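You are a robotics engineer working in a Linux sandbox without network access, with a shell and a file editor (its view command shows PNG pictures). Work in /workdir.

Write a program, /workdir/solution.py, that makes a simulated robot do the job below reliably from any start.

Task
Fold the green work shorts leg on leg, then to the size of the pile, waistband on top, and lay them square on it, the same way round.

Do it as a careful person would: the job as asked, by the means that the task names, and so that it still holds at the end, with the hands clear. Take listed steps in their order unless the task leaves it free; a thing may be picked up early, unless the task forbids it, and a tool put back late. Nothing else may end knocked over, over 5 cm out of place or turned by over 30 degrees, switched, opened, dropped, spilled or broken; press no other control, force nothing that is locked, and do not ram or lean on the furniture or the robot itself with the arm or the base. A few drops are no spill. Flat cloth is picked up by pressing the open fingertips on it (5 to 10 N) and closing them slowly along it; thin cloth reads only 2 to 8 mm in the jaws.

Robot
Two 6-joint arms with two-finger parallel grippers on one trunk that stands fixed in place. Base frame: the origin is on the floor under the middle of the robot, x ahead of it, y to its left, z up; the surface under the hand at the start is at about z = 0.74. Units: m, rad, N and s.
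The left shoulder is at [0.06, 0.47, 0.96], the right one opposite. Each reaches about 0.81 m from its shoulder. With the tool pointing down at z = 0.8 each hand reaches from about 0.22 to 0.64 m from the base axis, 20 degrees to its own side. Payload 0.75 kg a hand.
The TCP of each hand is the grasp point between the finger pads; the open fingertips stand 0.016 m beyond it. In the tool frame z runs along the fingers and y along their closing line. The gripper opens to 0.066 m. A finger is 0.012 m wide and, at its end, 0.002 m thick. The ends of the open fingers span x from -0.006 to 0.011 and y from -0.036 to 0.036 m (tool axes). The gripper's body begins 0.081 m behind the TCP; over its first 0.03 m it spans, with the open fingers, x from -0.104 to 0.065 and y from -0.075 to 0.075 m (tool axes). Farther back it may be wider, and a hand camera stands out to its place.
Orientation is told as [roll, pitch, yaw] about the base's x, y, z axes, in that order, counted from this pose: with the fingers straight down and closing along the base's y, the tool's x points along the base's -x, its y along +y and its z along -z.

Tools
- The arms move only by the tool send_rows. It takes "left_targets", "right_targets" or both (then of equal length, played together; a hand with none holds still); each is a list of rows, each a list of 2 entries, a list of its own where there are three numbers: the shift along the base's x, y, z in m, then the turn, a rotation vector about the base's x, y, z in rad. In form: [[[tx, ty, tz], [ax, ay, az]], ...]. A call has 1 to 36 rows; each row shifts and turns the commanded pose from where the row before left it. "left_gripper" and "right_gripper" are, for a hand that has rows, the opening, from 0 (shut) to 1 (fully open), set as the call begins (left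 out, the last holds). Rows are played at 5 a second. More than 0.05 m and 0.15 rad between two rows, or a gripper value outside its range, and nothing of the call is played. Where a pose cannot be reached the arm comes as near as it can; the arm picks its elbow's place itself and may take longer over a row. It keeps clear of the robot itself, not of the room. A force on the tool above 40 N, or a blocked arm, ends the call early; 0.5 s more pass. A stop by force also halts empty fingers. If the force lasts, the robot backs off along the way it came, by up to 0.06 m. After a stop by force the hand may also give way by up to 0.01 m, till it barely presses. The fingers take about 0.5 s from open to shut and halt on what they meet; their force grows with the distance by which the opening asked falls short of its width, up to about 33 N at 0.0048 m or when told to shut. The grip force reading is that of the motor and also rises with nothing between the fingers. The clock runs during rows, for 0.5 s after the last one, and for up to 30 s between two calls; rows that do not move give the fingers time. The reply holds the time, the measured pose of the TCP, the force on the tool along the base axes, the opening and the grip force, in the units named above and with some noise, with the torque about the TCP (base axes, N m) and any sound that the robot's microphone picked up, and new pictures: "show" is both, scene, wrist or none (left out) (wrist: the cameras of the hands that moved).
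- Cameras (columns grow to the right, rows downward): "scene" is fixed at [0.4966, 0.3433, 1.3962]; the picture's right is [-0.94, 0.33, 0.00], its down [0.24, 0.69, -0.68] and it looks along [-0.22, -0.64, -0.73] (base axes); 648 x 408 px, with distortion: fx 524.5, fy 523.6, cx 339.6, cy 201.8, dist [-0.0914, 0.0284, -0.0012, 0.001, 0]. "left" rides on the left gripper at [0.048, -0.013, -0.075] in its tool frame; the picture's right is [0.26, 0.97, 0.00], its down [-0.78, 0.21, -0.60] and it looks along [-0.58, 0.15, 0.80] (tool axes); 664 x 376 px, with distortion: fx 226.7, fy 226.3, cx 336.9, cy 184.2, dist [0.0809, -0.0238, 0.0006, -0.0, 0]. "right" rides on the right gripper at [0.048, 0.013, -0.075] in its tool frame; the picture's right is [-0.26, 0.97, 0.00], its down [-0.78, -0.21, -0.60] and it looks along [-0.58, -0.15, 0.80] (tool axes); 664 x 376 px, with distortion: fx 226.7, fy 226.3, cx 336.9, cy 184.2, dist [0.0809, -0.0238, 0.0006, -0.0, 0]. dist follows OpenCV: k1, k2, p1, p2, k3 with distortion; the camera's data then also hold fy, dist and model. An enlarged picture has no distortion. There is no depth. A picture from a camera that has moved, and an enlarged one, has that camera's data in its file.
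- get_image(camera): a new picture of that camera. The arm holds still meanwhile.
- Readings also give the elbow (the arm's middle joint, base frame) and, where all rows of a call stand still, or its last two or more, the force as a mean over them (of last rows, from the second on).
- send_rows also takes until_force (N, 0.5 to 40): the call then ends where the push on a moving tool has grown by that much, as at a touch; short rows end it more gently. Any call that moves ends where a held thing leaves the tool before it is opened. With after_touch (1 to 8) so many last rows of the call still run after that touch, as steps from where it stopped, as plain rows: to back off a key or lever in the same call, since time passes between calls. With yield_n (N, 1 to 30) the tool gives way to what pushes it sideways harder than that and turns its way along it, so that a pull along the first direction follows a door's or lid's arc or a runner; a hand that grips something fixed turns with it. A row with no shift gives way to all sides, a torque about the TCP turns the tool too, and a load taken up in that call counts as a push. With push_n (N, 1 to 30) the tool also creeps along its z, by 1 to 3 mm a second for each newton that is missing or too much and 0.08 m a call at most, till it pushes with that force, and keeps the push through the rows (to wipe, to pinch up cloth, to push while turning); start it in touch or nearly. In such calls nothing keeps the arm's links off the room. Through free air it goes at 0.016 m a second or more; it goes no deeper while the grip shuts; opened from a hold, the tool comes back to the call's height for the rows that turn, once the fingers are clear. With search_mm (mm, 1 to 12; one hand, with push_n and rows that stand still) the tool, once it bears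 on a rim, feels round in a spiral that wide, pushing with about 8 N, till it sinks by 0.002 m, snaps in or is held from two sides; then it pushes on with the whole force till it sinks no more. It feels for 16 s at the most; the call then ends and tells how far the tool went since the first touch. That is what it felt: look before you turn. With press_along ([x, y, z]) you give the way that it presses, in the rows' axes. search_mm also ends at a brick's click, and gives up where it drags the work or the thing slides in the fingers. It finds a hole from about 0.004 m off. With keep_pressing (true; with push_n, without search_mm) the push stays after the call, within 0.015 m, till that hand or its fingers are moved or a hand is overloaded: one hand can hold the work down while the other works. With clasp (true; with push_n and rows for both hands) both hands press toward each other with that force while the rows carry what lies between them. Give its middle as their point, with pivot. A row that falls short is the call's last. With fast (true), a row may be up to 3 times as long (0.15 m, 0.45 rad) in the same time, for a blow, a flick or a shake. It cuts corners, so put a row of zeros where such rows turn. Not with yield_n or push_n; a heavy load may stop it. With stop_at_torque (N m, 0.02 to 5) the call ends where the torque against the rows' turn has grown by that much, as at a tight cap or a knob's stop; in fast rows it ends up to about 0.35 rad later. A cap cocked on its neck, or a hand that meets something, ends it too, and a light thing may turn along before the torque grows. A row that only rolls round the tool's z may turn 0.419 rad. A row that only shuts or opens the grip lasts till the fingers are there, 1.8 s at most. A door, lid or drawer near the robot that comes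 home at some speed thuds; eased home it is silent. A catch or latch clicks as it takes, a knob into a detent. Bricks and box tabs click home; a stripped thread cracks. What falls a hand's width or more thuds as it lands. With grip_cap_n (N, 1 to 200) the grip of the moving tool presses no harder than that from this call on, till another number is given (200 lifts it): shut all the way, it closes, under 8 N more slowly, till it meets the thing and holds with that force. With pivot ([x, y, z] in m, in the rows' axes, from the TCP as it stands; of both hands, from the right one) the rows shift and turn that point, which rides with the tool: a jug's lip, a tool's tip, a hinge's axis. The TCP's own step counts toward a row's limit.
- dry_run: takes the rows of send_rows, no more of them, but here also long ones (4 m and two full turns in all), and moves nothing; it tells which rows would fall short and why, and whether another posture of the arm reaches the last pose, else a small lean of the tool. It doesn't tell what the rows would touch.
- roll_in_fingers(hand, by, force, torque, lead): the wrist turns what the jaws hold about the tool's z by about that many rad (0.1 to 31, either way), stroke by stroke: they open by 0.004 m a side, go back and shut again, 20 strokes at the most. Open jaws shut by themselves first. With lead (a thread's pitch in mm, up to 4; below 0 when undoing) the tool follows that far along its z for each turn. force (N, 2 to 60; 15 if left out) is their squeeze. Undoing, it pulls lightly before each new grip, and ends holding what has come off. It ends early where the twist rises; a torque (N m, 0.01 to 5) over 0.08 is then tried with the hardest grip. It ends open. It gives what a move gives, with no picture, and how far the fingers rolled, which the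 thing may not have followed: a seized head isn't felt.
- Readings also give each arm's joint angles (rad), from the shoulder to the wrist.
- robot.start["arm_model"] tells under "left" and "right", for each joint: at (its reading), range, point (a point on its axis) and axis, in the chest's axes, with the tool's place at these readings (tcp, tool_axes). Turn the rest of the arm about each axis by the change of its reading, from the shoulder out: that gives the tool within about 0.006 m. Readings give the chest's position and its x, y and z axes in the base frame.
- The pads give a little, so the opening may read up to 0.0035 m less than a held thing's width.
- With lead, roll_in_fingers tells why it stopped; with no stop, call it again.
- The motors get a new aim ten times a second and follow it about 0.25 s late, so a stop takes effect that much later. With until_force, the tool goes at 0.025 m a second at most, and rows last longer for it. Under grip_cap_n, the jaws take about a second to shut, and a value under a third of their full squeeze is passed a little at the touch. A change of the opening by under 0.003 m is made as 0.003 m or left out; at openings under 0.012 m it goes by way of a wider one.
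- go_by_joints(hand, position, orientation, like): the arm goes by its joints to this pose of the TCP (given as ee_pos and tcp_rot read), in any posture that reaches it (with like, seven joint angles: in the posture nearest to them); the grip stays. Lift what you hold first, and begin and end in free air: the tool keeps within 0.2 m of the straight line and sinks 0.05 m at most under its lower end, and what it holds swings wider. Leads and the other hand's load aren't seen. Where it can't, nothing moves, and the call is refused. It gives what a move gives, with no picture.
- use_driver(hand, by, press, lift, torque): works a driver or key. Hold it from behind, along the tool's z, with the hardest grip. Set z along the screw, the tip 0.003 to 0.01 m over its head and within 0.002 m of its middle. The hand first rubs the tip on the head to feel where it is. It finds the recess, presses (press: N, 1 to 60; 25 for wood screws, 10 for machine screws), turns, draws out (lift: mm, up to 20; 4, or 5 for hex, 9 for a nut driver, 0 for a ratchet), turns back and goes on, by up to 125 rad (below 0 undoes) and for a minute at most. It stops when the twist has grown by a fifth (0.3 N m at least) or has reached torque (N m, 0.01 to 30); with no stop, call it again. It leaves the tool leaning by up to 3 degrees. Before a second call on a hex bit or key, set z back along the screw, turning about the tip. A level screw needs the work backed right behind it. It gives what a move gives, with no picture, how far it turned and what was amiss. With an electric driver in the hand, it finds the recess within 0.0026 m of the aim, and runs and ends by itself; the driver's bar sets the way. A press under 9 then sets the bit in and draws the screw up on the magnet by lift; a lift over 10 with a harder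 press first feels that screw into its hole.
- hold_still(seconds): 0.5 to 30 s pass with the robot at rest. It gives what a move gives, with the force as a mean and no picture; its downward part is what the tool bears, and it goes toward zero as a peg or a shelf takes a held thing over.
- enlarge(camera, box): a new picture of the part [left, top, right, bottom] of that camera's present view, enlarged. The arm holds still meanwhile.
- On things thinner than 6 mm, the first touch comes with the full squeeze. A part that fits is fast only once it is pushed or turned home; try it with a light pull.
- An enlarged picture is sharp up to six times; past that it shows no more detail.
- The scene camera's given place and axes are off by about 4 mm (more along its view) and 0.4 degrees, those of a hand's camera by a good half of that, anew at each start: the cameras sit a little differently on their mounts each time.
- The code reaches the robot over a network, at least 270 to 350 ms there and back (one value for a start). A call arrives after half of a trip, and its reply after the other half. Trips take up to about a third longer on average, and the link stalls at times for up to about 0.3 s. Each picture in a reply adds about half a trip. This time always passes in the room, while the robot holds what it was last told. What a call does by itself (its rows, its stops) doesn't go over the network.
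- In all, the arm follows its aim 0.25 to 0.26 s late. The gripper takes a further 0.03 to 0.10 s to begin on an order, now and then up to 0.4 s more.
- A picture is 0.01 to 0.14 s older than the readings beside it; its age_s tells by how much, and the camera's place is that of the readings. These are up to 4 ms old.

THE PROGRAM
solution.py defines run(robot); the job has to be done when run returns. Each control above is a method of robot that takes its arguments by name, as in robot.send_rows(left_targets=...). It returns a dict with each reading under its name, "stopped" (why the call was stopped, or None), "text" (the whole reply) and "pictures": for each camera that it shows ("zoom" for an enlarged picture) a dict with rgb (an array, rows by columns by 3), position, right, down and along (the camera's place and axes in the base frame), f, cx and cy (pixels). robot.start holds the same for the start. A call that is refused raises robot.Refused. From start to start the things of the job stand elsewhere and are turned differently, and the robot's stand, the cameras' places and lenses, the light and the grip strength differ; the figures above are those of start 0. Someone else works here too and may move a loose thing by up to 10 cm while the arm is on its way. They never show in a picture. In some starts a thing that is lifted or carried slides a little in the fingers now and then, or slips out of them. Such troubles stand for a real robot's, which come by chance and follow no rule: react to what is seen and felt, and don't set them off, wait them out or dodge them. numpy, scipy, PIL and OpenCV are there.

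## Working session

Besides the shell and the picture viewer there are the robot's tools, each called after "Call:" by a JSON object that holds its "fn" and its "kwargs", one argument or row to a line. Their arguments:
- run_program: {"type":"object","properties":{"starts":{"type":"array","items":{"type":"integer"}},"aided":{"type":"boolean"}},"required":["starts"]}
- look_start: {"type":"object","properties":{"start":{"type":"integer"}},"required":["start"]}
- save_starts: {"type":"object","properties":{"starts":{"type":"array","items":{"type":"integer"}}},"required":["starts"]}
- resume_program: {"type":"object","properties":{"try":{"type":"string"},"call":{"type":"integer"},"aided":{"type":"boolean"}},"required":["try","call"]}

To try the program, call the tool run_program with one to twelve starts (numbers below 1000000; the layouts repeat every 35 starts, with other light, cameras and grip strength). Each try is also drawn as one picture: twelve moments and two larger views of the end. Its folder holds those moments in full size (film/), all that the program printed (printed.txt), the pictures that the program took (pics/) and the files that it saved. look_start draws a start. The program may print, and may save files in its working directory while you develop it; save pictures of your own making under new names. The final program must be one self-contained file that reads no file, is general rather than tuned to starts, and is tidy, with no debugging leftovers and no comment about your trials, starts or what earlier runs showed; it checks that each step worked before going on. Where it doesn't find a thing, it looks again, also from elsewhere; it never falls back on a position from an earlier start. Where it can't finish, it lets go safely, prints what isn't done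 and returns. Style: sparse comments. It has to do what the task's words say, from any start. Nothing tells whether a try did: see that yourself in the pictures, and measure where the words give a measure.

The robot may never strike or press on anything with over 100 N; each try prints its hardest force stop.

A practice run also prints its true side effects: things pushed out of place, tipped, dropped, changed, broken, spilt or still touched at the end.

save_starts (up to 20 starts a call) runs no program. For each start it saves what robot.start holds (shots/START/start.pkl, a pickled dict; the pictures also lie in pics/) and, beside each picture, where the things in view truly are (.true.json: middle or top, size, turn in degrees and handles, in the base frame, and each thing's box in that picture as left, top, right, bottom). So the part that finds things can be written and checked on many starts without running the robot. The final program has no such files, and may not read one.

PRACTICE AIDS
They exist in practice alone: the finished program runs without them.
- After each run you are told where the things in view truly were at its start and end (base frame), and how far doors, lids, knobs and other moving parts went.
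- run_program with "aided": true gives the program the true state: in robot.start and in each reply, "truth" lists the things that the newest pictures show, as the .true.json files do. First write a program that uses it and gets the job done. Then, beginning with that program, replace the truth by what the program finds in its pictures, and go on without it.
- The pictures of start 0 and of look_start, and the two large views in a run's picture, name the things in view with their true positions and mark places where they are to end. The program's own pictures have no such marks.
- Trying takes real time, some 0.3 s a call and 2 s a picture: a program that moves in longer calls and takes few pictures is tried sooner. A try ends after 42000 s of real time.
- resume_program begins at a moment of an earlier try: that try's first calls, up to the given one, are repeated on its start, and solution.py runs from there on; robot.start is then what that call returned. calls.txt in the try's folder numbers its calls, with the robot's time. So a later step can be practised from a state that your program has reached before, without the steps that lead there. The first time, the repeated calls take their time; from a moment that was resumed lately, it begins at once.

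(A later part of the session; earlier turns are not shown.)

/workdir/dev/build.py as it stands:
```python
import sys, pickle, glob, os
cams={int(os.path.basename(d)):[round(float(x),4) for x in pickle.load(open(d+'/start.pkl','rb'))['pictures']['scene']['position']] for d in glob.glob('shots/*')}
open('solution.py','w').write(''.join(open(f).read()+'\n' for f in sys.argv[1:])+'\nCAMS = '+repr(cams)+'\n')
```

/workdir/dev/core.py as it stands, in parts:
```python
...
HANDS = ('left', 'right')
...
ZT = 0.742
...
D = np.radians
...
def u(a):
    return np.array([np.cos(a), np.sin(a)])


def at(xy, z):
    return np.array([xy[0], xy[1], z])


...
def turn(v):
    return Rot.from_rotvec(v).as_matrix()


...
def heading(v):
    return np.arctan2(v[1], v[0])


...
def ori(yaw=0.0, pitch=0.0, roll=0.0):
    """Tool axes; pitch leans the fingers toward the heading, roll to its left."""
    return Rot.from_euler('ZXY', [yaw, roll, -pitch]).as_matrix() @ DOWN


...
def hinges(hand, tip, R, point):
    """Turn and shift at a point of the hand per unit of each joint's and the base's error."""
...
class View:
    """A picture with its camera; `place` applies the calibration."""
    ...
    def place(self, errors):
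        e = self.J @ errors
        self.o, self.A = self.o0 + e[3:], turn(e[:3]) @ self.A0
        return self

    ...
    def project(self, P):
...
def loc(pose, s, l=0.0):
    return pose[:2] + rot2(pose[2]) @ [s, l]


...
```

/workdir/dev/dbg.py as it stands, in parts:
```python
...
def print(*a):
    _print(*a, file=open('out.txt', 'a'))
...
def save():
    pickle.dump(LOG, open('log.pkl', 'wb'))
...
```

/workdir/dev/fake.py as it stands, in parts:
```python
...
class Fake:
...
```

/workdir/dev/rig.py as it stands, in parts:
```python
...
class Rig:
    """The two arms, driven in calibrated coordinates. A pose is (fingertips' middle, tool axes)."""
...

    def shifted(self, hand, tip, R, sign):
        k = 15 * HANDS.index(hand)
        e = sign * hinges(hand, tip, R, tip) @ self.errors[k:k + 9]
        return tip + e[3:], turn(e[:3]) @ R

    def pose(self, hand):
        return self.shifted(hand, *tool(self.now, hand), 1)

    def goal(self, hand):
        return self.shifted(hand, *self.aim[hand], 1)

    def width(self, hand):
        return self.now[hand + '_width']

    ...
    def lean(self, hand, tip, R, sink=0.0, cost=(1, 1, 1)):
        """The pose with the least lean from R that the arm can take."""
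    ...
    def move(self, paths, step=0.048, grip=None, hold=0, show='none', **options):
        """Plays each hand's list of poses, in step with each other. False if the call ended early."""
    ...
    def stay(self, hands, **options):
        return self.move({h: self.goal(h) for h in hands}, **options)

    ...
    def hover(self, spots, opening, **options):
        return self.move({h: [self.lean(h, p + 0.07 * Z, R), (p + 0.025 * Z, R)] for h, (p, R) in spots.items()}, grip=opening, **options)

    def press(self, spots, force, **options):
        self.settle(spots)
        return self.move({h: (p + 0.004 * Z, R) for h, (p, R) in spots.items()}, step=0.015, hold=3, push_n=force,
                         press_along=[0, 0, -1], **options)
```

View /workdir/dev/o.png

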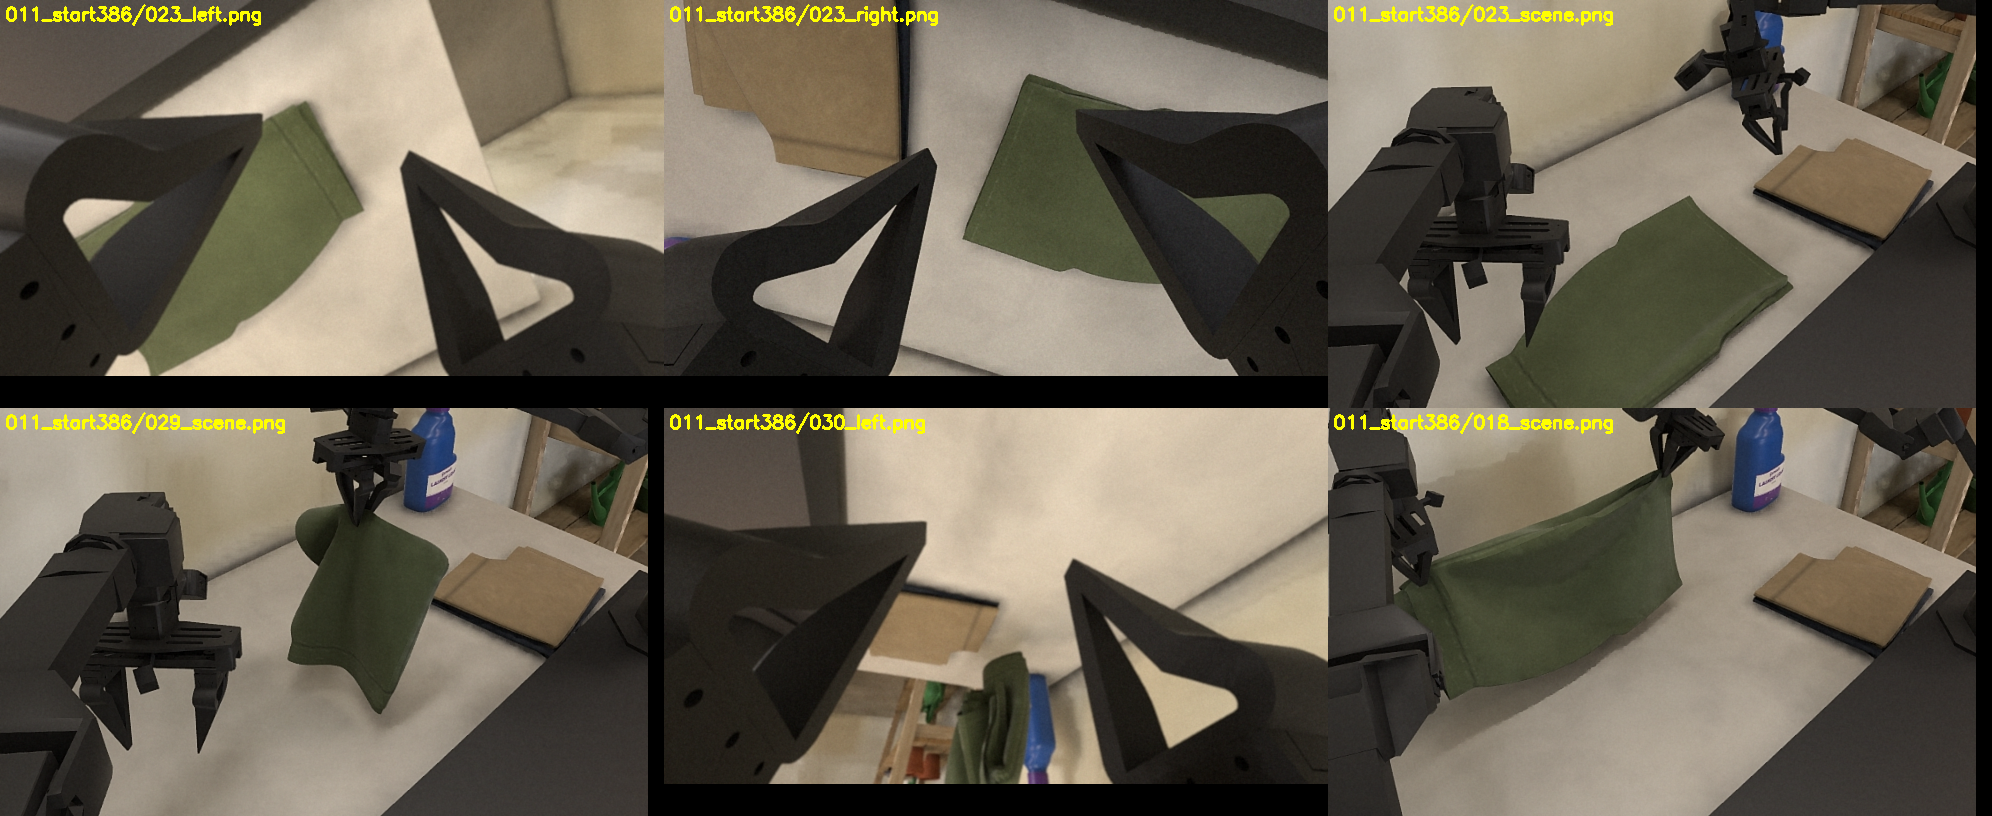

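```bash
cd /workdir; cat > dev/e8.py <<'E'
import os
ERR = np.array([0.0013, -0.0018, 0.001, 0.0239, 0.0119, -0.0041, -0.0005, 0.0033, 0.0028, 0.0004, 0.0007, 0.0003, 0.0008, -0.0002, -0.0009, -0.002, -0.003, 0.002, 0.0399, 0.0396, -0.0369, 0.0007, -0.0038, 0.0041, -0.0016, -0.001, -0.0007, -0.001, 0.0012, -0.0004, 0.0022, 0.0017, -0.0005, -0.0002, 0.0005, -0.0011])

def pinch(rig, spots, force, opening=1.0):
    rig.hover(spots, opening, show='wrist')
    rig.press(spots, force)
    rig.stay(spots, grip=0, show='wrist')
    return min(rig.width(h) for h in spots) > 0.001

def ulay(rig):
    rig.move({'right': rig.lean('right', np.array([0.55, -0.3, 1.0]), ori(D(110), 0))})
    spot = rig.lean('left', np.array([0.355, 0.25, ZT + 0.003]), ori(D(-3)))
    if not pinch(rig, {'left': spot}, 7): return
    P = lambda pts: {'left': [rig.lean('left', np.array([0.36, y, ZT + z]), ori(0)) for y, z in pts], 'right': rig.goal('right')}
    rig.move(P([(0.24, 0.08), (0.15, 0.22), (0.05, 0.35)]), show='both')
    rig.move(P([(0.05, 0.45), (0.1, 0.5), (0.19, 0.5)]), show='both')
    rig.move(P([(0.17, 0.46), (0.12, 0.42), (0.04, 0.35), (-0.04, 0.26)]), show='both')
    rig.move(P([(0.0, 0.23), (0.08, 0.17)]), show='both')
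    rig.move(P([(0.14, 0.1), (0.2, 0.02)]), show='both')
    rig.stay(['left'], grip=0.9)
    p, R = rig.goal('left')
    rig.move({'left': [(p + 0.1 * Z, R), rig.lean('left', np.array([0.3, 0.3, 1.0]), ori(D(-45), D(-20)))], 'right': rig.goal('right')}, show='both')

def tuck(rig, pile, hang):
    y = -0.003
    rig.move({'left': [rig.lean('left', np.array([0.3, 0.2, 0.95]), ori(D(-110))), rig.lean('left', np.array([0.29, 0.05, 0.85]), ori(D(-179)))],
              'right': rig.lean('right', np.array([0.5, -0.08, 0.86]), ori(0, 0.3))})
    spots = {'left': rig.lean('left', np.array([0.288, y, ZT + 0.002]), ori(D(-180)), 0.02, (20, 1, 1)), 'right': rig.lean('right', np.array([0.503, y, ZT + 0.002]), ori(0), 0.02, (20, 1, 1))}
    if not pinch(rig, spots, 7): return
    L0, R0 = (rig.pose(h)[0][:2] for h in HANDS)
    span, g0, g1 = np.linalg.norm(R0 - L0) + 0.002, heading(R0 - L0), D(-40)
    M0, M1 = (L0 + R0) / 2, np.array([0.27, -0.1]) + span / 2 * u(g1)
    def pair(M, g, z, keep=0.0):
        return {h: rig.lean(h, at(M + k * span * u(g), z), ori(g) @ turn(keep * Rot.from_matrix(ori(g0 + f).T @ spots[h][1]).as_rotvec() + [0, 0, 0]) if not f else ori(g + f), 0.01)
                for h, k, f in zip(HANDS, (-0.5, 0.5), (-np.pi, 0))}
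    P = lambda seq: {h: [q[h] for q in seq] for h in HANDS}
    Mh = M1 + 0.26 * u(g1 + np.pi / 2)
    up = [pair(M0 + (Mh - M0) * k**1.5, g0 + (g1 - g0) * k**1.5, ZT + 0.29 * min(1, 1.25 * k), 1 - k) for k in np.linspace(0, 1, 9)[1:]]
    rig.move(P(up[:3]), show='scene')
    rig.move(P(up[3:]), show='both')
    down = [pair(Mh + (M1 - Mh) * k, g1, ZT + 0.02 + 0.26 * (1 - k**1.1)) for k in np.linspace(0, 1, 9)[1:]]
    rig.move(P(down), show='both')
    rig.stay(['left'], grip=0.8)
    p, R = rig.goal('left')
    rig.move({'left': [(p + 0.1 * Z, R), rig.lean('left', np.array([0.3, 0.0, 0.98]), ori(D(-140))), rig.lean('left', np.array([0.36, 0.03, 1.0]), ori(D(-80), D(-15)))], 'right': rig.goal('right')}, grip={'left': 1, 'right': 0}, show='both')
    diag, Lt = D(49), 0.24
    a0, a1 = g1 + np.pi / 2, pile[2]
    H0, H1 = rig.goal('right')[0][:2], loc(pile, -0.119, -0.097)
    if hang:
        path = [rig.lean('right', at(H0 + 0.15 * k * u(a0 + diag), ZT + 0.02 + 0.38 * k), ori(g1)) for k in (0.25, 0.5, 0.75, 1)]
        rig.move({'right': path, 'left': rig.goal('left')}, show='both')
        F = H1 + 0.33 * u(a1 + diag)
        rig.move({'right': rig.lean('right', at(F, 0.772 + 0.37), ori(a1 - np.pi / 2)), 'left': rig.goal('left')}, show='both')
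        path = [rig.lean('right', at(F + (H1 - F) * k, 0.79 + 0.33 * (1 - k**1.1)), ori(a1 - np.pi / 2)) for k in np.linspace(0, 1, 9)[1:]]
        rig.move({'right': path[:4], 'left': rig.goal('left')}, show='both')
        rig.move({'right': path[4:], 'left': rig.goal('left')}, show='both')
    else:
        A0, A1 = H0 + Lt * u(a0 + diag), H1 + Lt * u(a1 + diag)
        d = np.linalg.norm(A1 - A0); T0, T1 = -d * u(a0 + diag), -d * u(a1 + diag)
        path = []
        for k in np.linspace(0, 1, 17)[1:]:
            A = (2*k**3 - 3*k*k + 1) * A0 + (k**3 - 2*k*k + k) * T0 + (3*k*k - 2*k**3) * A1 + (k**3 - k*k) * T1
            T = (6*k*k - 6*k) * (A0 - A1) + (3*k*k - 4*k + 1) * T0 + (3*k*k - 2*k) * T1
            path.append(rig.lean('right', at(A + Lt * T / np.linalg.norm(T), np.interp(k, [0, 0.06, 0.6, 1], [0.79, 0.825, 0.825, 0.795])), ori(heading(-T) - diag - np.pi / 2)))
        for i in range(0, 16, 4):
            rig.move({'right': path[i:i + 4], 'left': rig.goal('left')}, show='both', step=0.035)
    rig.stay(['right'], grip=0.8)
    p, R = rig.goal('right')
    rig.move({'right': [(p + 0.1 * Z, R), rig.lean('right', np.array([0.33, -0.48, 1.03]), ori(0, -0.4))], 'left': rig.goal('left')}, grip=1, show='both')

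def run(robot):
    try:
        q = open('/workdir/dev/queue').read().split(); v = q[0]; open('/workdir/dev/queue', 'w').write(' '.join(q[1:]))
    except Exception as e:
        print('no queue', e); v = 'drag'
    print(v, os.getcwd(), time.time())
    rig = Rig(robot); rig.errors = ERR
    try:
        if v == 'ulay': ulay(rig)
        else: tuck(rig, np.array([0.356, -0.491, D(8)]), v == 'hang')
    finally:
        save()
E
python3 dev/build.py dev/core.py dev/rig.py dev/dbg.py dev/e8.py
cat > /tmp/f2.py <<'E'
import sys; sys.path.insert(0,'dev')
from fake import *
g={}; exec(open('solution.py').read(),g)
g['save']=lambda:None; g['print']=lambda *a:print(*a[:4]) if not str(a[0]).startswith('    T') else None
for v in sys.argv[1:]:
    open('dev/queue','w').write(v); f=Fake(g,386); f.start=pickle.load(open('runs/011_start386/log.pkl','rb'))[18]; f.st=dict(f.start); g['run'](f)
E
python3 /tmp/f2.py ulay drag hang | cut -c1-100 | grep -vE "^\[" | awk 'NR<200' | grep -E "!!|ulay|drag|hang|    r" | uniq | head -80
```

```text
ulay /workdir 1798423456.5453258
    r [ 0.55 -0.3   1.  ] [109.8  -0.1   0.1]
   !! left [0.3609 0.0484 1.1126] [-1.2  5.7 -9.6] [0.0047 0.     0.     0.     0.     0.     0.    
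    r [ 0.55 -0.3   1.  ] [109.6  -0.2   0.3]
   !! left [0.3596 0.0501 1.1549] [ -2.2  10.6 -15.8] [0.0041 0.     0.     0.     0.     0.     0. 
   !! left [0.3584 0.0518 1.197 ] [ -3.8  15.9 -22. ] [0.0051 0.     0.     0.     0.     0.     0. 
   !! left [0.3578 0.0732 1.232 ] [ -5.   19.2 -24.6] [0.0051 0.     0.     0.     0.     0.     0. 
   !! left [0.3574 0.1058 1.2611] [ -5.6  21.  -25.1] [0.0064 0.     0.     0.     0.     0.     0. 
   !! left [0.3582 0.1479 1.2618] [ -4.1  17.7 -20.1] [0.0064 0.     0.     0.     0.     0.     0. 
   !! left [0.359  0.1899 1.2624] [ -3.   14.7 -15.1] [0.0067 0.     0.     0.     0.     0.     0. 
    r [ 0.55 -0.3   1.  ] [109.4  -0.4   0.4]
   !! left [0.3603 0.1707 1.2268] [ -1.9   9.3 -10.7] [0.0061 0.     0.     0.     0.     0.     0. 
   !! left [0.3607 0.1393 1.1994] [ -1.6   7.6 -10. ] [0.005 0.    0.    0.    0.    0.    0.    0. 
   !! left [0.3608 0.1068 1.1724] [ -1.5   6.9 -10.1] [0.0044 0.     0.     0.     0.     0.     0. 
   !! left [0.3605 0.0432 1.1165] [ -1.4   7.  -11. ] [0.0043 0.     0.     0.     0.     0.     0. 
    r [ 0.55 -0.3   1.  ] [109.2  -0.5   0.6]
    r [ 0.55 -0.3   1.  ] [109.   -0.6   0.7]
    r [ 0.55 -0.3   1.  ] [108.8  -0.7   0.8]
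    r [ 0.55 -0.3   1.  ] [108.6  -0.8   1. ]
drag /workdir 1798423456.602978
    r [ 0.5  -0.08  0.86] [-0.2 17.3 -0.2]
   !! hands 0.2095745460012122
    r [ 0.503 -0.003  0.769] [-0.1 32.4  0.2]
   !! hands 0.2096176687670206
    r [ 0.503 -0.003  0.748] [-0.1 32.4  0.2]
   !! hands 0.2096377416231927
    r [ 0.503 -0.003  0.748] [-0.3 32.7  0.1]
   !! hands 0.21191973758040913
    r [ 0.531 -0.013  0.886] [-6.6 24.7  6.9]
   !! right [ 0.5485 -0.021   0.9722] [-12.7  26.4  19.7] [0.0048 0.     0.     0.     0.     0.    
   !! right [ 0.5599 -0.0269  1.0082] [-16.2  25.5  26.3] [0.0057 0.     0.     0.     0.     0.    
   !! right [ 0.5698 -0.0319  1.0335] [-20.1  23.4  32. ] [0.0068 0.     0.     0.     0.     0.    
   !! right [ 0.577  -0.0355  1.042 ] [-24.1  20.2  35.7] [0.0071 0.     0.     0.     0.     0.    
   !! right [ 0.5839 -0.0387  1.0476] [-28.5  16.6  38.7] [0.0074 0.     0.     0.     0.     0.    
   !! right [ 0.5901 -0.0414  1.0473] [-33.3  12.9  40.8] [0.0073 0.     0.     0.     0.     0.    
   !! right [ 0.5963 -0.044   1.047 ] [-38.4   8.9  42.5] [0.0072 0.     0.     0.     0.     0.    
   !! hands 0.21149889942893393
    r [ 0.604 -0.04   1.04 ] [-37.6   7.2  40.6]
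   !! left [ 0.2784 -0.0854  0.7965] [138.7 -10.3  20. ] [0.     0.     0.     0.     0.     0.0101 
   !! left [ 0.2742 -0.089   0.7876] [137.3 -14.5  26.9] [0.     0.     0.     0.     0.     0.0302 
   !! left [ 0.2701 -0.0928  0.7785] [135.2 -19.1  33.7] [0.     0.     0.     0.     0.     0.0075 
   !! right [ 0.5836 -0.0593  1.0241] [-39.6   7.5  34.7] [0.0067 0.     0.     0.     0.     0.    
   !! right [ 0.5705 -0.0755  1.0019] [-40.5   6.3  26.9] [0.0065 0.     0.     0.     0.     0.    
   !! right [ 0.5567 -0.0925  0.9803] [-41.3   5.1  19.1] [0.0063 0.     0.     0.     0.     0.    
   !! right [ 0.5428 -0.1094  0.9573] [-41.8   4.4  11.2] [0.0056 0.     0.     0.     0.     0.    
   !! hands 0.21609596724924943
    r [ 0.436 -0.24   0.77 ] [-40.1   0.2  -0.2]
   !! left [ 0.2701 -0.0928  0.7785] [135.2 -19.1  33.7] [0.     0.     0.     0.     0.     0.0073 
   !! left [ 0.2701 -0.0928  0.8254] [135.  -19.1  33.9] [0.     0.     0.     0.     0.     0.0187 
   !! left [ 0.2701 -0.0929  0.8723] [134.9 -19.1  34. ] [0.     0.     0.     0.     0.     0.0294 
   !! left [ 0.2718 -0.0854  0.8888] [143.1 -15.3  32.8] [0.     0.     0.     0.     0.     0.0169 
    r [ 0.436 -0.24   0.77 ] [-40.2   0.4  -0.3]
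    r [ 0.45  -0.342  0.833] [-40.8   0.1  -0.2]
    r [ 0.434 -0.45   0.833] [-47.1   0.1  -0.2]
    r [ 0.371 -0.546  0.822] [-60.5   0.1  -0.2]
    r [ 0.252 -0.604  0.803] [-82.    0.1  -0.2]
    r [ 0.252 -0.604  0.803] [-82.1   0.3  -0.5]
    r [ 0.33  -0.48   1.038] [  0.  -23.1  -0.2]
hang /workdir 1798423456.6930346
    r [ 0.5  -0.08  0.86] [-0.2 17.3 -0.2]
   !! hands 0.2095745460012122
    r [ 0.503 -0.003  0.769] [-0.1 32.4  0.2]
   !! hands 0.2096176687670206
    r [ 0.503 -0.003  0.748] [-0.1 32.4  0.2]
   !! hands 0.2096377416231927
    r [ 0.503 -0.003  0.748] [-0.3 32.7  0.1]
   !! hands 0.21191973758040913
    r [ 0.531 -0.013  0.886] [-6.6 24.7  6.9]
   !! right [ 0.5485 -0.021   0.9722] [-12.7  26.4  19.7] [0.0048 0.     0.     0.     0.     0.    
   !! right [ 0.5599 -0.0269  1.0082] [-16.2  25.5  26.3] [0.0057 0.     0.     0.     0.     0.    
   !! right [ 0.5698 -0.0319  1.0335] [-20.1  23.4  32. ] [0.0068 0.     0.     0.     0.     0.    
   !! right [ 0.577  -0.0355  1.042 ] [-24.1  20.2  35.7] [0.0071 0.     0.     0.     0.     0.    
   !! right [ 0.5839 -0.0387  1.0476] [-28.5  16.6  38.7] [0.0074 0.     0.     0.     0.     0.    
   !! right [ 0.5901 -0.0414  1.0473] [-33.3  12.9  40.8] [0.0073 0.     0.     0.     0.     0.    
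   !! right [ 0.5963 -0.044   1.047 ] [-38.4   8.9  42.5] [0.0072 0.     0.     0.     0.     0.    
   !! hands 0.21149889942893393
    r [ 0.604 -0.04   1.04 ] [-37.6   7.2  40.6]
   !! left [ 0.2784 -0.0854  0.7965] [138.7 -10.3  20. ] [0.     0.     0.     0.     0.     0.0101 
   !! left [ 0.2742 -0.089   0.7876] [137.3 -14.5  26.9] [0.     0.     0.     0.     0.     0.0302 
   !! left [ 0.2701 -0.0928  0.7785] [135.2 -19.1  33.7] [0.     0.     0.     0.     0.     0.0075 
```

```bash
cd /workdir; python3 - <<'E'
s=open('dev/rig.py').read()
s=s.replace("""    def shifted(self, hand, tip, R, sign):
        k = 15 * HANDS.index(hand)
        e = sign * hinges(hand, tip, R, tip) @ self.errors[k:k + 9]
        return tip + e[3:], turn(e[:3]) @ R
""","""    def shifted(self, hand, tip, R, sign):
        \"\"\"From a pose as read to the true one (sign 1), or back (sign -1).\"\"\"
        k = 15 * HANDS.index(hand)
        p, C = tip, R
        for _ in range(1 if sign > 0 else 3):
            e = sign * hinges(hand, p, C, p) @ self.errors[k:k + 9]
            p, C = tip + e[3:], turn(e[:3]) @ R
        return p, C
""")
open('dev/rig.py','w').write(s)
s=open('dev/e8.py').read()
s=s.replace("np.array([0.27, -0.1]) + span","np.array([0.3, -0.06]) + span").replace("Mh = M1 + 0.26 *","Mh = M1 + 0.2 *").replace("ZT + 0.29 * min(1, 1.25 * k)","ZT + 0.235 * min(1, 1.25 * k)").replace("ZT + 0.02 + 0.26 * (1 - k**1.1)","ZT + 0.02 + 0.195 * (1 - k**1.2)")
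open('dev/e8.py','w').write(s)
E
python3 dev/build.py dev/core.py dev/rig.py dev/dbg.py dev/e8.py
python3 /tmp/f2.py drag | cut -c1-120 | grep -vE "^\[" | grep -E "!!|ulay|drag|hang|    [rl]" | uniq | head -40; echo "drag ulay hang" > dev/queue
```

```text
drag /workdir 1798423475.7626832
    l [0.29 0.05 0.85] [-179.   -0.   -0.]
    r [ 0.5  -0.08  0.86] [ 0.  17.2  0. ]
   !! hands 0.2098322590338038
    l [ 0.288 -0.003  0.769] [-180.     0.5   -0. ]
    r [ 0.503 -0.003  0.769] [ 0.1 31.1  0.4]
   !! hands 0.20987184632559097
    l [ 0.288 -0.003  0.748] [-180.     0.5   -0. ]
    r [ 0.503 -0.003  0.748] [ 0.1 31.1  0.4]
   !! hands 0.20987187777589522
    l [ 0.288 -0.003  0.748] [-180.     0.5   -0. ]
    r [ 0.503 -0.003  0.748] [ 0.1 31.1  0.4]
   !! hands 0.21276960038850867
    l [0.315 0.02  0.86 ] [170.8  -0.   -0. ]
    r [ 0.529 -0.014  0.86 ] [-6.8 22.7  6.2]
   !! right [ 0.5484 -0.0248  0.941 ] [-15.1  23.   18.2] [0.0043 0.     0.     0.     0.     0.     0.     0.    ]
   !! right [ 0.5601 -0.0319  0.9738] [-19.9  22.   23.9] [0.0049 0.     0.     0.     0.     0.     0.     0.    ]
   !! right [ 0.57   -0.0379  0.9878] [-25.4  17.9  28.5] [0.0057 0.     0.     0.     0.     0.     0.     0.    ]
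   !! right [ 0.578  -0.0426  0.9938] [-30.6  13.6  31.7] [0.0061 0.     0.     0.     0.     0.     0.     0.    ]
   !! right [ 0.5834 -0.0456  0.9935] [-34.8  10.7  33.3] [0.0061 0.     0.     0.     0.     0.     0.     0.    ]
   !! right [ 0.5888 -0.0486  0.9933] [-39.2   7.5  34.6] [0.006 0.    0.    0.    0.    0.    0.    0.   ]
   !! hands 0.21186958569861586
    l [0.429 0.093 0.985] [142.7 -17.3 -17.7]
    r [ 0.595 -0.046  0.985] [-38.3   5.7  32.7]
   !! right [ 0.5779 -0.0628  0.9661] [-40.6   4.3  27.7] [0.0057 0.     0.     0.     0.     0.     0.     0.    ]
   !! right [ 0.565  -0.0782  0.9452] [-40.9   4.3  20.5] [0.0053 0.     0.     0.     0.     0.     0.     0.    ]
   !! right [ 0.5513 -0.0947  0.9248] [-41.2   4.4  13.1] [0.0046 0.     0.     0.     0.     0.     0.     0.    ]
   !! hands 0.21586927526806257
    l [ 0.3  -0.06  0.77] [140.  -0.  -0.]
    r [ 0.466 -0.199  0.77 ] [-40.  -0.   0.]
   !! hands 0.21609166310696623
    l [ 0.3  -0.06  0.77] [140.  -0.  -0.]
   !! left [ 0.2979 -0.062   0.8775] [139.8   0.    1.5] [0.0043 0.     0.     0.     0.     0.     0.     0.    ]
    l [0.36  0.03  1.008] [-80.9  -1.8   6.7]
    r [ 0.466 -0.199  0.77 ] [-40.  -0.   0.]
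    r [ 0.461 -0.314  0.833] [-44.5  -0.    0. ]
    l [0.36  0.03  1.008] [-80.9  -1.8   6.7]
    r [ 0.43  -0.43   0.833] [-52.3  -0.    0. ]
    l [0.36  0.03  1.008] [-80.9  -1.8   6.7]
    r [ 0.362 -0.533  0.822] [-64.5  -0.    0. ]
```

Call:
{"fn": "resume_program", "kwargs": {
  "try": "011_start386",
  "call": 19,
  "aided": true
}}

```text
start 386: the program ran to its end; ended at 87 s after 15 calls; force stops 0; side effects: none; picture: runs/012_start386/film.png
truly, at the start (base frame, m): green work shorts middle [0.468, 0.079, 0.743], its own corners (two of the hem, then the upper outer ends) [[0.223, 0.39, 0.746], [0.238, -0.244, 0.746], [0.714, -0.114, 0.747], [0.704, 0.279, 0.751]], the middle of its top edge [0.71, 0.085, 0.742], 100% lying open; folded work shorts middle [0.356, -0.491, 0.764], turned -82.0 degrees; folded work shorts middle [0.338, -0.49, 0.748], turned -84.0 degrees
truly, at the end (base frame, m): green work shorts middle [0.344, -0.456, 0.782], its own corners (two of the hem, then the upper outer ends) [[0.394, -0.587, 0.798], [0.392, -0.599, 0.775], [0.525, -0.509, 0.778], [0.509, -0.489, 0.753]], the middle of its top edge [0.508, -0.315, 0.768], 31% lying open; folded work shorts middle [0.356, -0.491, 0.764], turned -82.0 degrees; folded work shorts middle [0.338, -0.49, 0.748], turned -84.0 degrees
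```

```bash
cd /workdir; cat dev/queue; ls -t runs | head -2; d=runs/$(ls -t runs | head -1); cut -c1-165 $d/out.txt | grep -v "^    l \[0.36"
```

```text
ulay hang012_start386
011_start246
drag /workdir/runs/012_start386 1798423900.0811934
[1 tuck<run] t=47.9 wall=389  
    l [0.29  0.053 0.849] [-179.1    0.9   -0.5] err [ 0.  3. -1.] [ 0.5 -0.9  0.1] F [-6.0, 11.6, -0.8] Tx -0.25 w 0.0661
    r [ 0.498 -0.083  0.856] [-0.2 16.8 -0.3] err [-2. -3. -4.] [0.4 0.4 0.1] F [-11.1, -12.6, 1.4] Tx 0.17 w 0.0655
[2 hover<pinch] t=49.2 wall=392  ['right hand out of reach, approached as far as the arm can: row 2 (row 2: the arm would meet the other arm; short by 0.006 m and 0.
    l [0.288 0.002 0.813] [179.3   1.1  -0.6] err [ 0.  5. 44.] [ 0.6 -0.7  0.6] F [-6.4, 13.3, 0.3] Tx -0.2 w 0.0661
    r [ 0.5   -0.013  0.813] [ 0.1 29.2 -0.2] err [ -3. -10.  44.] [ 0.5  2.  -0.3] F [-11.5, -17.4, 2.8] Tx 0.22 w 0.0655
    T [[0.522, -0.201, 0.741], [0.533, -0.199, 0.764], [0.455, 0.284, 0.765], [0.432, 0.275, 0.741]] neck [0.267, 0.293, 0.748] top 0.772 open 0.49
[3 press<pinch] t=52.0 wall=418  
    l [ 0.293 -0.009  0.748] [-179.6    0.     1.4] err [ 5. -6. -0.] [-1.4  0.4 -0.4] F [1.4, -0.1, 17.1] Tx 0.49 w 0.0661
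    r [0.511 0.002 0.755] [ 0.8 33.4  1.1] err [8. 5. 7.] [-1.  -2.3 -0.2] F [-7.4, -7.7, 15.1] Tx 0.54 w 0.0658
[4 stay<pinch] t=57.9 wall=554  
    l [ 0.294 -0.009  0.748] [-179.6   -0.1    1.4] err [ 6. -6.  8.] [-1.4  0.6 -0.4] F [-0.9, 4.7, 13.6] Tx -0.02 w 0.0084
    r [0.511 0.004 0.756] [ 0.4 33.7  1.8] err [8. 7. 9.] [-1.4 -2.6  0.5] F [-6.7, -11.1, 11.9] Tx -0.28 w 0.0084
    T [[0.541, -0.154, 0.741], [0.557, -0.15, 0.763], [0.447, 0.262, 0.767], [0.435, 0.259, 0.742]] neck [0.258, 0.264, 0.75] top 0.776 open 0.43
[5 tuck<run] t=59.5 wall=587  ['left hand out of reach, approached as far as the arm can: row 1 (row 1: the arm would meet the other arm; short by 0.016 m and 0.017 
    l [ 0.293 -0.004  0.751] [-179.2    0.6   -0.1] err [ -26.  -20. -101.] [ 0.1 -0.6 -7.2] F [-2.2, 5.8, 0.1] Tx -0.27 w 0.0076
    r [0.513 0.006 0.766] [-0.9 28.5  1. ] err [-23.  15. -87.] [ 4.1 -3.9 -7.1] F [-17.0, -20.3, 2.7] Tx -0.11 w 0.0078
    T [[0.541, -0.152, 0.741], [0.555, -0.149, 0.764], [0.447, 0.263, 0.766], [0.435, 0.259, 0.741]] neck [0.258, 0.264, 0.749] top 0.783 open 0.43
[6 tuck<run] t=62.3 wall=652  
    l [0.431 0.088 0.964] [142.7 -14.5 -16.6] err [  2.  -5. -13.] [-1.  -2.7 -0.2] F [12.5, -15.1, 0.5] Tx -0.01 w 0.0073
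    r [ 0.599 -0.044  0.951] [-38.3   6.3  29.7] err [  3.   4. -26.] [ 3.   0.1 -0.1] F [-2.7, 0.4, -5.4] Tx 0.05 w 0.0078
    T [[0.599, -0.054, 0.782], [0.589, -0.083, 0.79], [0.581, 0.117, 0.757], [0.561, 0.111, 0.741]] neck [0.394, 0.16, 0.746] top 0.988 open 0.13
[7 tuck<run] t=65.3 wall=749  
    l [ 0.302 -0.058  0.77 ] [140.2   0.4   0.3] err [2. 2. 8.] [-0.3 -0.4 -0.2] F [-7.3, 17.6, 3.4] Tx 0.18 w 0.007
    r [ 0.47  -0.196  0.763] [-40.6   0.3  -0.8] err [2. 5. 1.] [ 0.8 -0.3  0.6] F [11.3, 12.2, 0.4] Tx 0.05 w 0.0084
    T [[0.542, -0.124, 0.749], [0.517, -0.154, 0.741], [0.589, 0.051, 0.765], [0.573, 0.058, 0.742]] neck [0.437, 0.169, 0.751] top 0.793 open 0.28
[8 stay<tuck] t=67.4 wall=808  
    l [ 0.301 -0.06   0.768] [140.1   0.4   0.3] err [ 1. -0.  6.] [-0.3 -0.4 -0. ] F [-6.7, 16.2, 1.9] Tx 0.04 w 0.0532
[9 tuck<run] t=72.2 wall=913  
    r [ 0.47  -0.198  0.763] [-40.7   0.3  -0.7] err [2. 3. 1.] [ 0.7 -0.3  0.7] F [8.9, 8.2, 1.6] Tx 0.03 w 0.0084
    T [[0.541, -0.125, 0.749], [0.517, -0.155, 0.741], [0.59, 0.048, 0.765], [0.574, 0.056, 0.742]] neck [0.439, 0.168, 0.751] top 0.79 open 0.3
[10 tuck<run] t=74.5 wall=960  
    r [ 0.464 -0.315  0.818] [-45.1  -0.1  -1.7] err [ 2.  1. -7.] [1.7 0.1 0.3] F [13.7, 6.7, -5.5] Tx 0.23 w 0.0078
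    T [[0.543, -0.257, 0.749], [0.518, -0.285, 0.741], [0.598, -0.083, 0.764], [0.583, -0.076, 0.742]] neck [0.452, 0.042, 0.751] top 0.841 open 0.29
[11 tuck<run] t=76.8 wall=1006  
    r [ 0.434 -0.427  0.822] [-53.2  -0.2  -1.2] err [ 4.  4. -3.] [1.2 0.2 0.5] F [13.4, 3.4, -4.8] Tx 0.23 w 0.0078
    T [[0.532, -0.362, 0.757], [0.521, -0.38, 0.741], [0.597, -0.213, 0.764], [0.583, -0.203, 0.742]] neck [0.47, -0.069, 0.751] top 0.845 open 0.29
[12 tuck<run] t=79.0 wall=1057  
    r [ 0.368 -0.529  0.816] [-65.1  -0.6  -1.2] err [6. 5. 2.] [1.2 0.6 0.4] F [12.2, 0.0, -4.9] Tx 0.17 w 0.0081
    T [[0.489, -0.477, 0.798], [0.49, -0.488, 0.775], [0.584, -0.363, 0.758], [0.571, -0.35, 0.741]] neck [0.505, -0.187, 0.751] top 0.839 open 0.29
[13 tuck<run] t=81.2 wall=1112  
    r [ 0.259 -0.599  0.802] [-82.3  -0.2  -0.3] err [8. 5. 7.] [0.3 0.2 0.3] F [11.2, -3.1, -5.0] Tx 0.13 w 0.0081
    T [[0.394, -0.586, 0.798], [0.393, -0.598, 0.775], [0.524, -0.51, 0.778], [0.51, -0.489, 0.754]] neck [0.508, -0.315, 0.768] top 0.824 open 0.3
[14 stay<tuck] t=83.0 wall=1153  
    r [ 0.258 -0.599  0.802] [-82.3  -0.1  -0.3] err [6. 4. 7.] [0.3 0.1 0.3] F [4.4, -1.9, -5.5] Tx -0.27 w 0.0532
[15 tuck<run] t=86.6 wall=1186  
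    r [ 0.335 -0.48   1.038] [ -1.4 -22.7   0.3] err [ 5. -0.  8.] [-0.8 -0.2  1.2] F [-12.8, -0.8, -6.3] Tx -0.12 w 0.0661
    T [[0.394, -0.587, 0.798], [0.392, -0.599, 0.775], [0.525, -0.509, 0.778], [0.509, -0.489, 0.753]] neck [0.508, -0.315, 0.768] top 0.814 open 0.31
```

View /workdir/runs/012_start386/film.png

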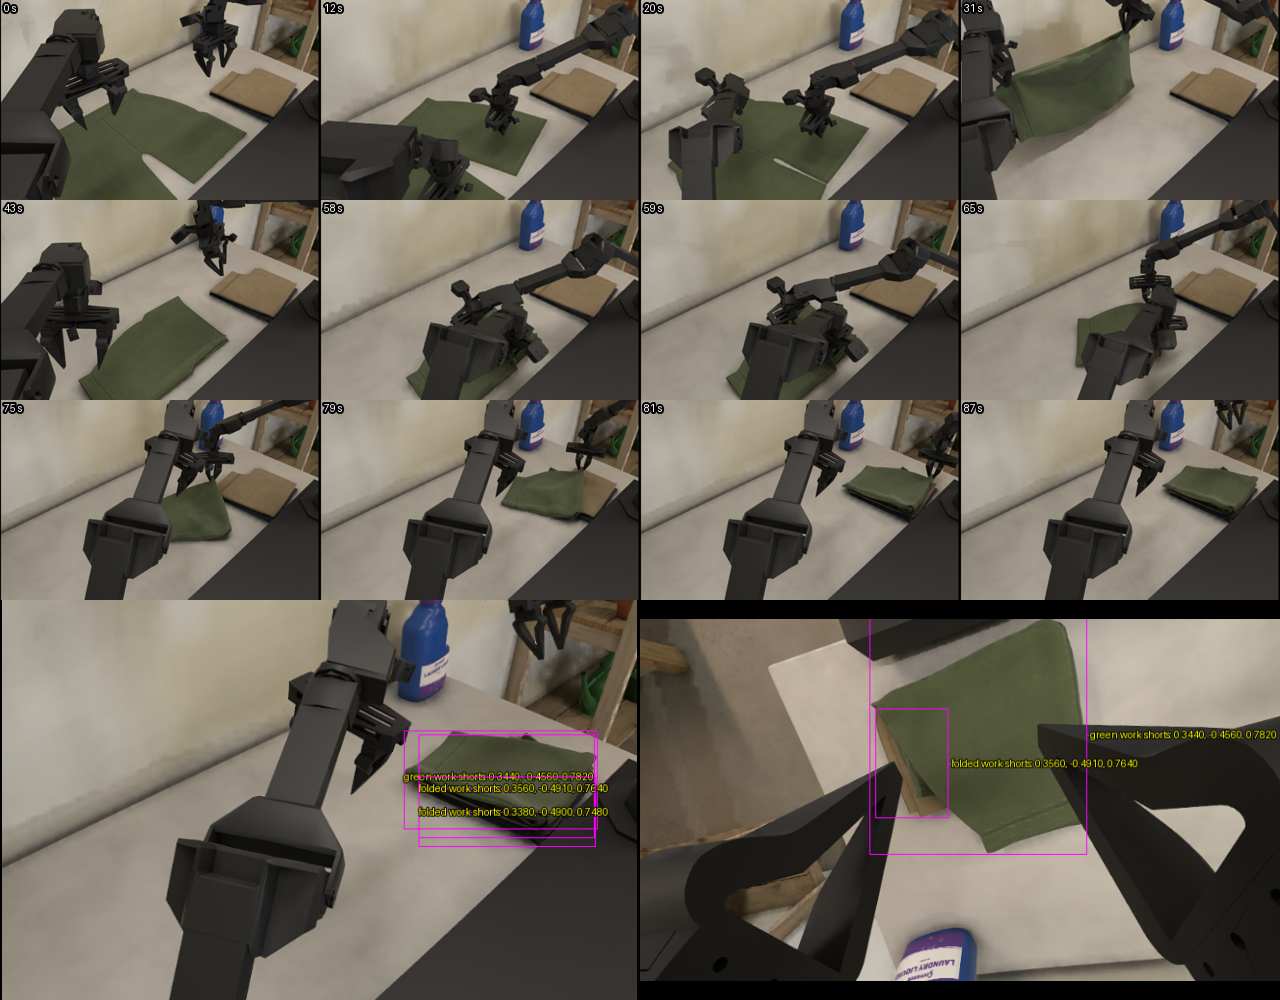

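Call:
{"fn": "resume_program", "kwargs": {
  "try": "011_start386",
  "call": 19,
  "aided": true
}}

```text
start 386: the program ran to its end; ended at 72 s after 11 calls; force stops 0; side effects: none; picture: runs/013_start386/film.png
truly, at the start (base frame, m): green work shorts middle [0.468, 0.079, 0.743], its own corners (two of the hem, then the upper outer ends) [[0.223, 0.39, 0.746], [0.238, -0.244, 0.746], [0.714, -0.114, 0.747], [0.704, 0.279, 0.751]], the middle of its top edge [0.71, 0.085, 0.742], 100% lying open; folded work shorts middle [0.356, -0.491, 0.764], turned -82.0 degrees; folded work shorts middle [0.338, -0.49, 0.748], turned -84.0 degrees
truly, at the end (base frame, m): green work shorts middle [0.388, 0.084, 0.761], its own corners (two of the hem, then the upper outer ends) [[0.454, 0.13, 0.751], [0.45, 0.09, 0.741], [0.45, 0.232, 0.744], [0.408, 0.208, 0.741]], the middle of its top edge [0.278, 0.25, 0.743], 23% lying open; folded work shorts middle [0.356, -0.491, 0.764], turned -82.0 degrees; folded work shorts middle [0.338, -0.49, 0.748], turned -84.0 degrees; lid middle [0.75, -0.67, 1.006], turned -82.0 degrees
```

```bash
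cd /workdir; ls runs/012_start386/pics/*.png runs/013_start386/pics/*.png | sed 's/.*start386.pics.//; s/.png//' | tr '\n' ' '; cat > dev/rv.py <<'E'
import sys,pickle
exec(open('dev/core.py').read())
def rect(v,z,x0,x1,y0,y1,res=0.001):
    X,Y=np.meshgrid(np.arange(x1,x0,-res),np.arange(y1,y0,-res),indexing='ij')
    px=v.project(np.stack([X,Y,np.full_like(X,z)],-1)).astype('f4')
    return cv2.remap(v.rgb,px[...,0],px[...,1],cv2.INTER_LINEAR)
def vw(L,i,c): return View(c,L[i]).place(L[i]['errors'])
def sheet(ims,cols,out='dev/o.png'):
    h=max(i.shape[0] for i in ims); w=max(i.shape[1] for i in ims)
    ims=[cv2.copyMakeBorder(i,0,h-i.shape[0],0,w-i.shape[1],0) for i in ims]
    while len(ims)%cols: ims.append(ims[0]*0)
    cv2.imwrite(out,np.vstack([np.hstack(ims[i:i+cols]) for i in range(0,len(ims),cols)])[...,::-1])
def load(r): return pickle.load(open(f'runs/{r}/log.pkl','rb'))
E
python3 - <<'E'
exec(open('dev/rv.py').read())
A=load('012_start386'); B=load('013_start386')
ims=[A[8]['pictures']['left']['rgb'],A[10]['pictures']['left']['rgb'],A[12]['pictures']['left']['rgb'],
 rect(vw(A,14,'right'),0.79,0.15,0.56,-0.8,-0.15),rect(vw(A,14,'scene'),0.79,0.15,0.56,-0.8,-0.15),A[12]['pictures']['right']['rgb'],
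 B[5]['pictures']['scene']['rgb'],B[6]['pictures']['scene']['rgb'],B[-1]['pictures']['scene']['rgb']]
sheet(ims,3)
E
```

```text
026_left 026_right 026_scene 028_left 028_right 031_left 031_right 033_scene 034_left 034_right 034_scene 035_left 035_right 035_scene 037_left 037_right 037_scene 038_left 038_right 038_scene 039_left 039_right 039_scene 040_left 040_right 040_scene 041_left 041_right 041_scene 043_left 043_right 043_scene 027_left 027_right 027_scene 029_left 032_left 033_left 033_right 033_scene 034_left 034_right 034_scene 035_left 035_right 035_scene 036_left 036_right 036_scene 037_left 037_right 037_scene 039_left 039_right 039_scene 
```

View /workdir/dev/o.png

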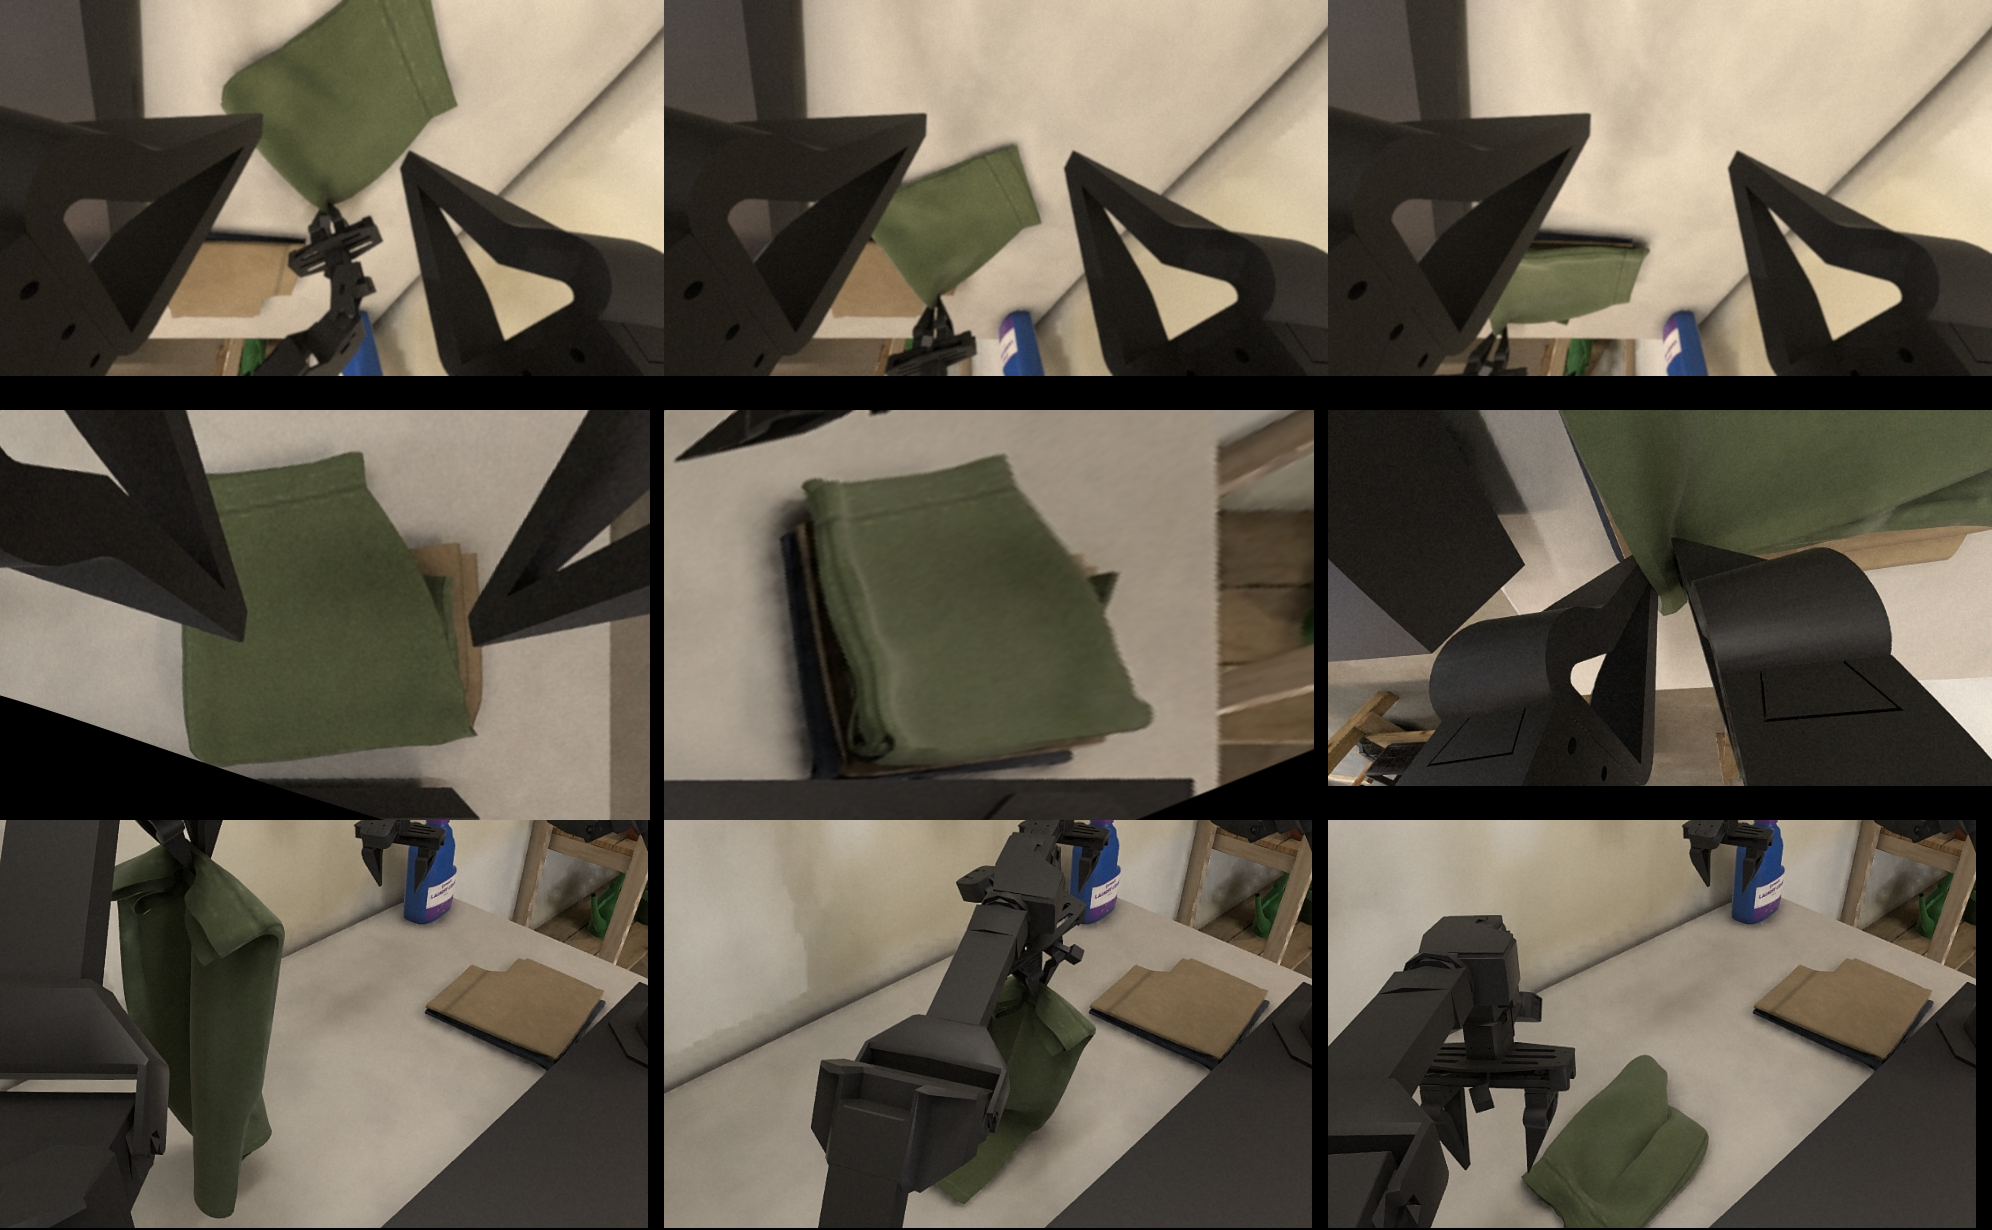

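```bash
cd /workdir; python3 - <<'E'
exec(open('dev/rv.py').read())
A=load('011_start71'); B=load('012_start386')
print([(i,list(r['pictures'])) for i,r in enumerate(A) if r['pictures']])
print(B[-1]['truth'][0]); 
for s in (246,351): 
    L=load(f'011_start{s}'); print(s,[(r['t'],r['right_width'],r['right_grasp_force'],r['left_width']) for r in L[11:19]])
ims=[A[10]['pictures']['left']['rgb'],A[12]['pictures']['left']['rgb'],B[1]['pictures']['right']['rgb'],B[3]['pictures']['right']['rgb'],B[1]['pictures']['left']['rgb'],B[3]['pictures']['left']['rgb']]
sheet(ims,2)
E
```

```text
[(0, ['right', 'left']), (4, ['scene']), (8, ['scene']), (10, ['right', 'left']), (12, ['right', 'left'])]
{'name': 'green work shorts', 'centre': [0.344, -0.456, 0.782], 'corners': [[0.239, -0.618, 0.799], [0.525, -0.509, 0.778], [0.508, -0.315, 0.768], [0.211, -0.357, 0.8]], 'top_z': 0.814, 'own_corners': [[0.394, -0.587, 0.798], [0.392, -0.599, 0.775], [0.525, -0.509, 0.778], [0.509, -0.489, 0.753]], 'lies_open': 0.31, 'neck': [0.508, -0.315, 0.768]}
246 [(24.1, 0.066, 0.1, 0.066), (25.4, 0.066, 0.2, 0.066), (27.1, 0.0071, 7.6, 0.0054), (29.2, 0.0017, 20.3, 0.0048), (32.3, 0.0017, 20.5, 0.0048), (34.9, 0.0017, 20.2, 0.0048), (37.0, 0.0017, 20.8, 0.0048), (39.8, 0.0527, 0.1, 0.053)]
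351 [(24.0, 0.066, 0.1, 0.066), (25.7, 0.0122, 2.8, 0.0098), (28.1, 0.0019, 24.2, 0.0047), (31.4, 0.0019, 23.8, 0.0047), (33.9, 0.0019, 24.1, 0.0047), (35.9, 0.0019, 24.3, 0.0047), (38.7, 0.0524, 0.1, 0.0525), (43.4, 0.066, 0.1, 0.066)]
```

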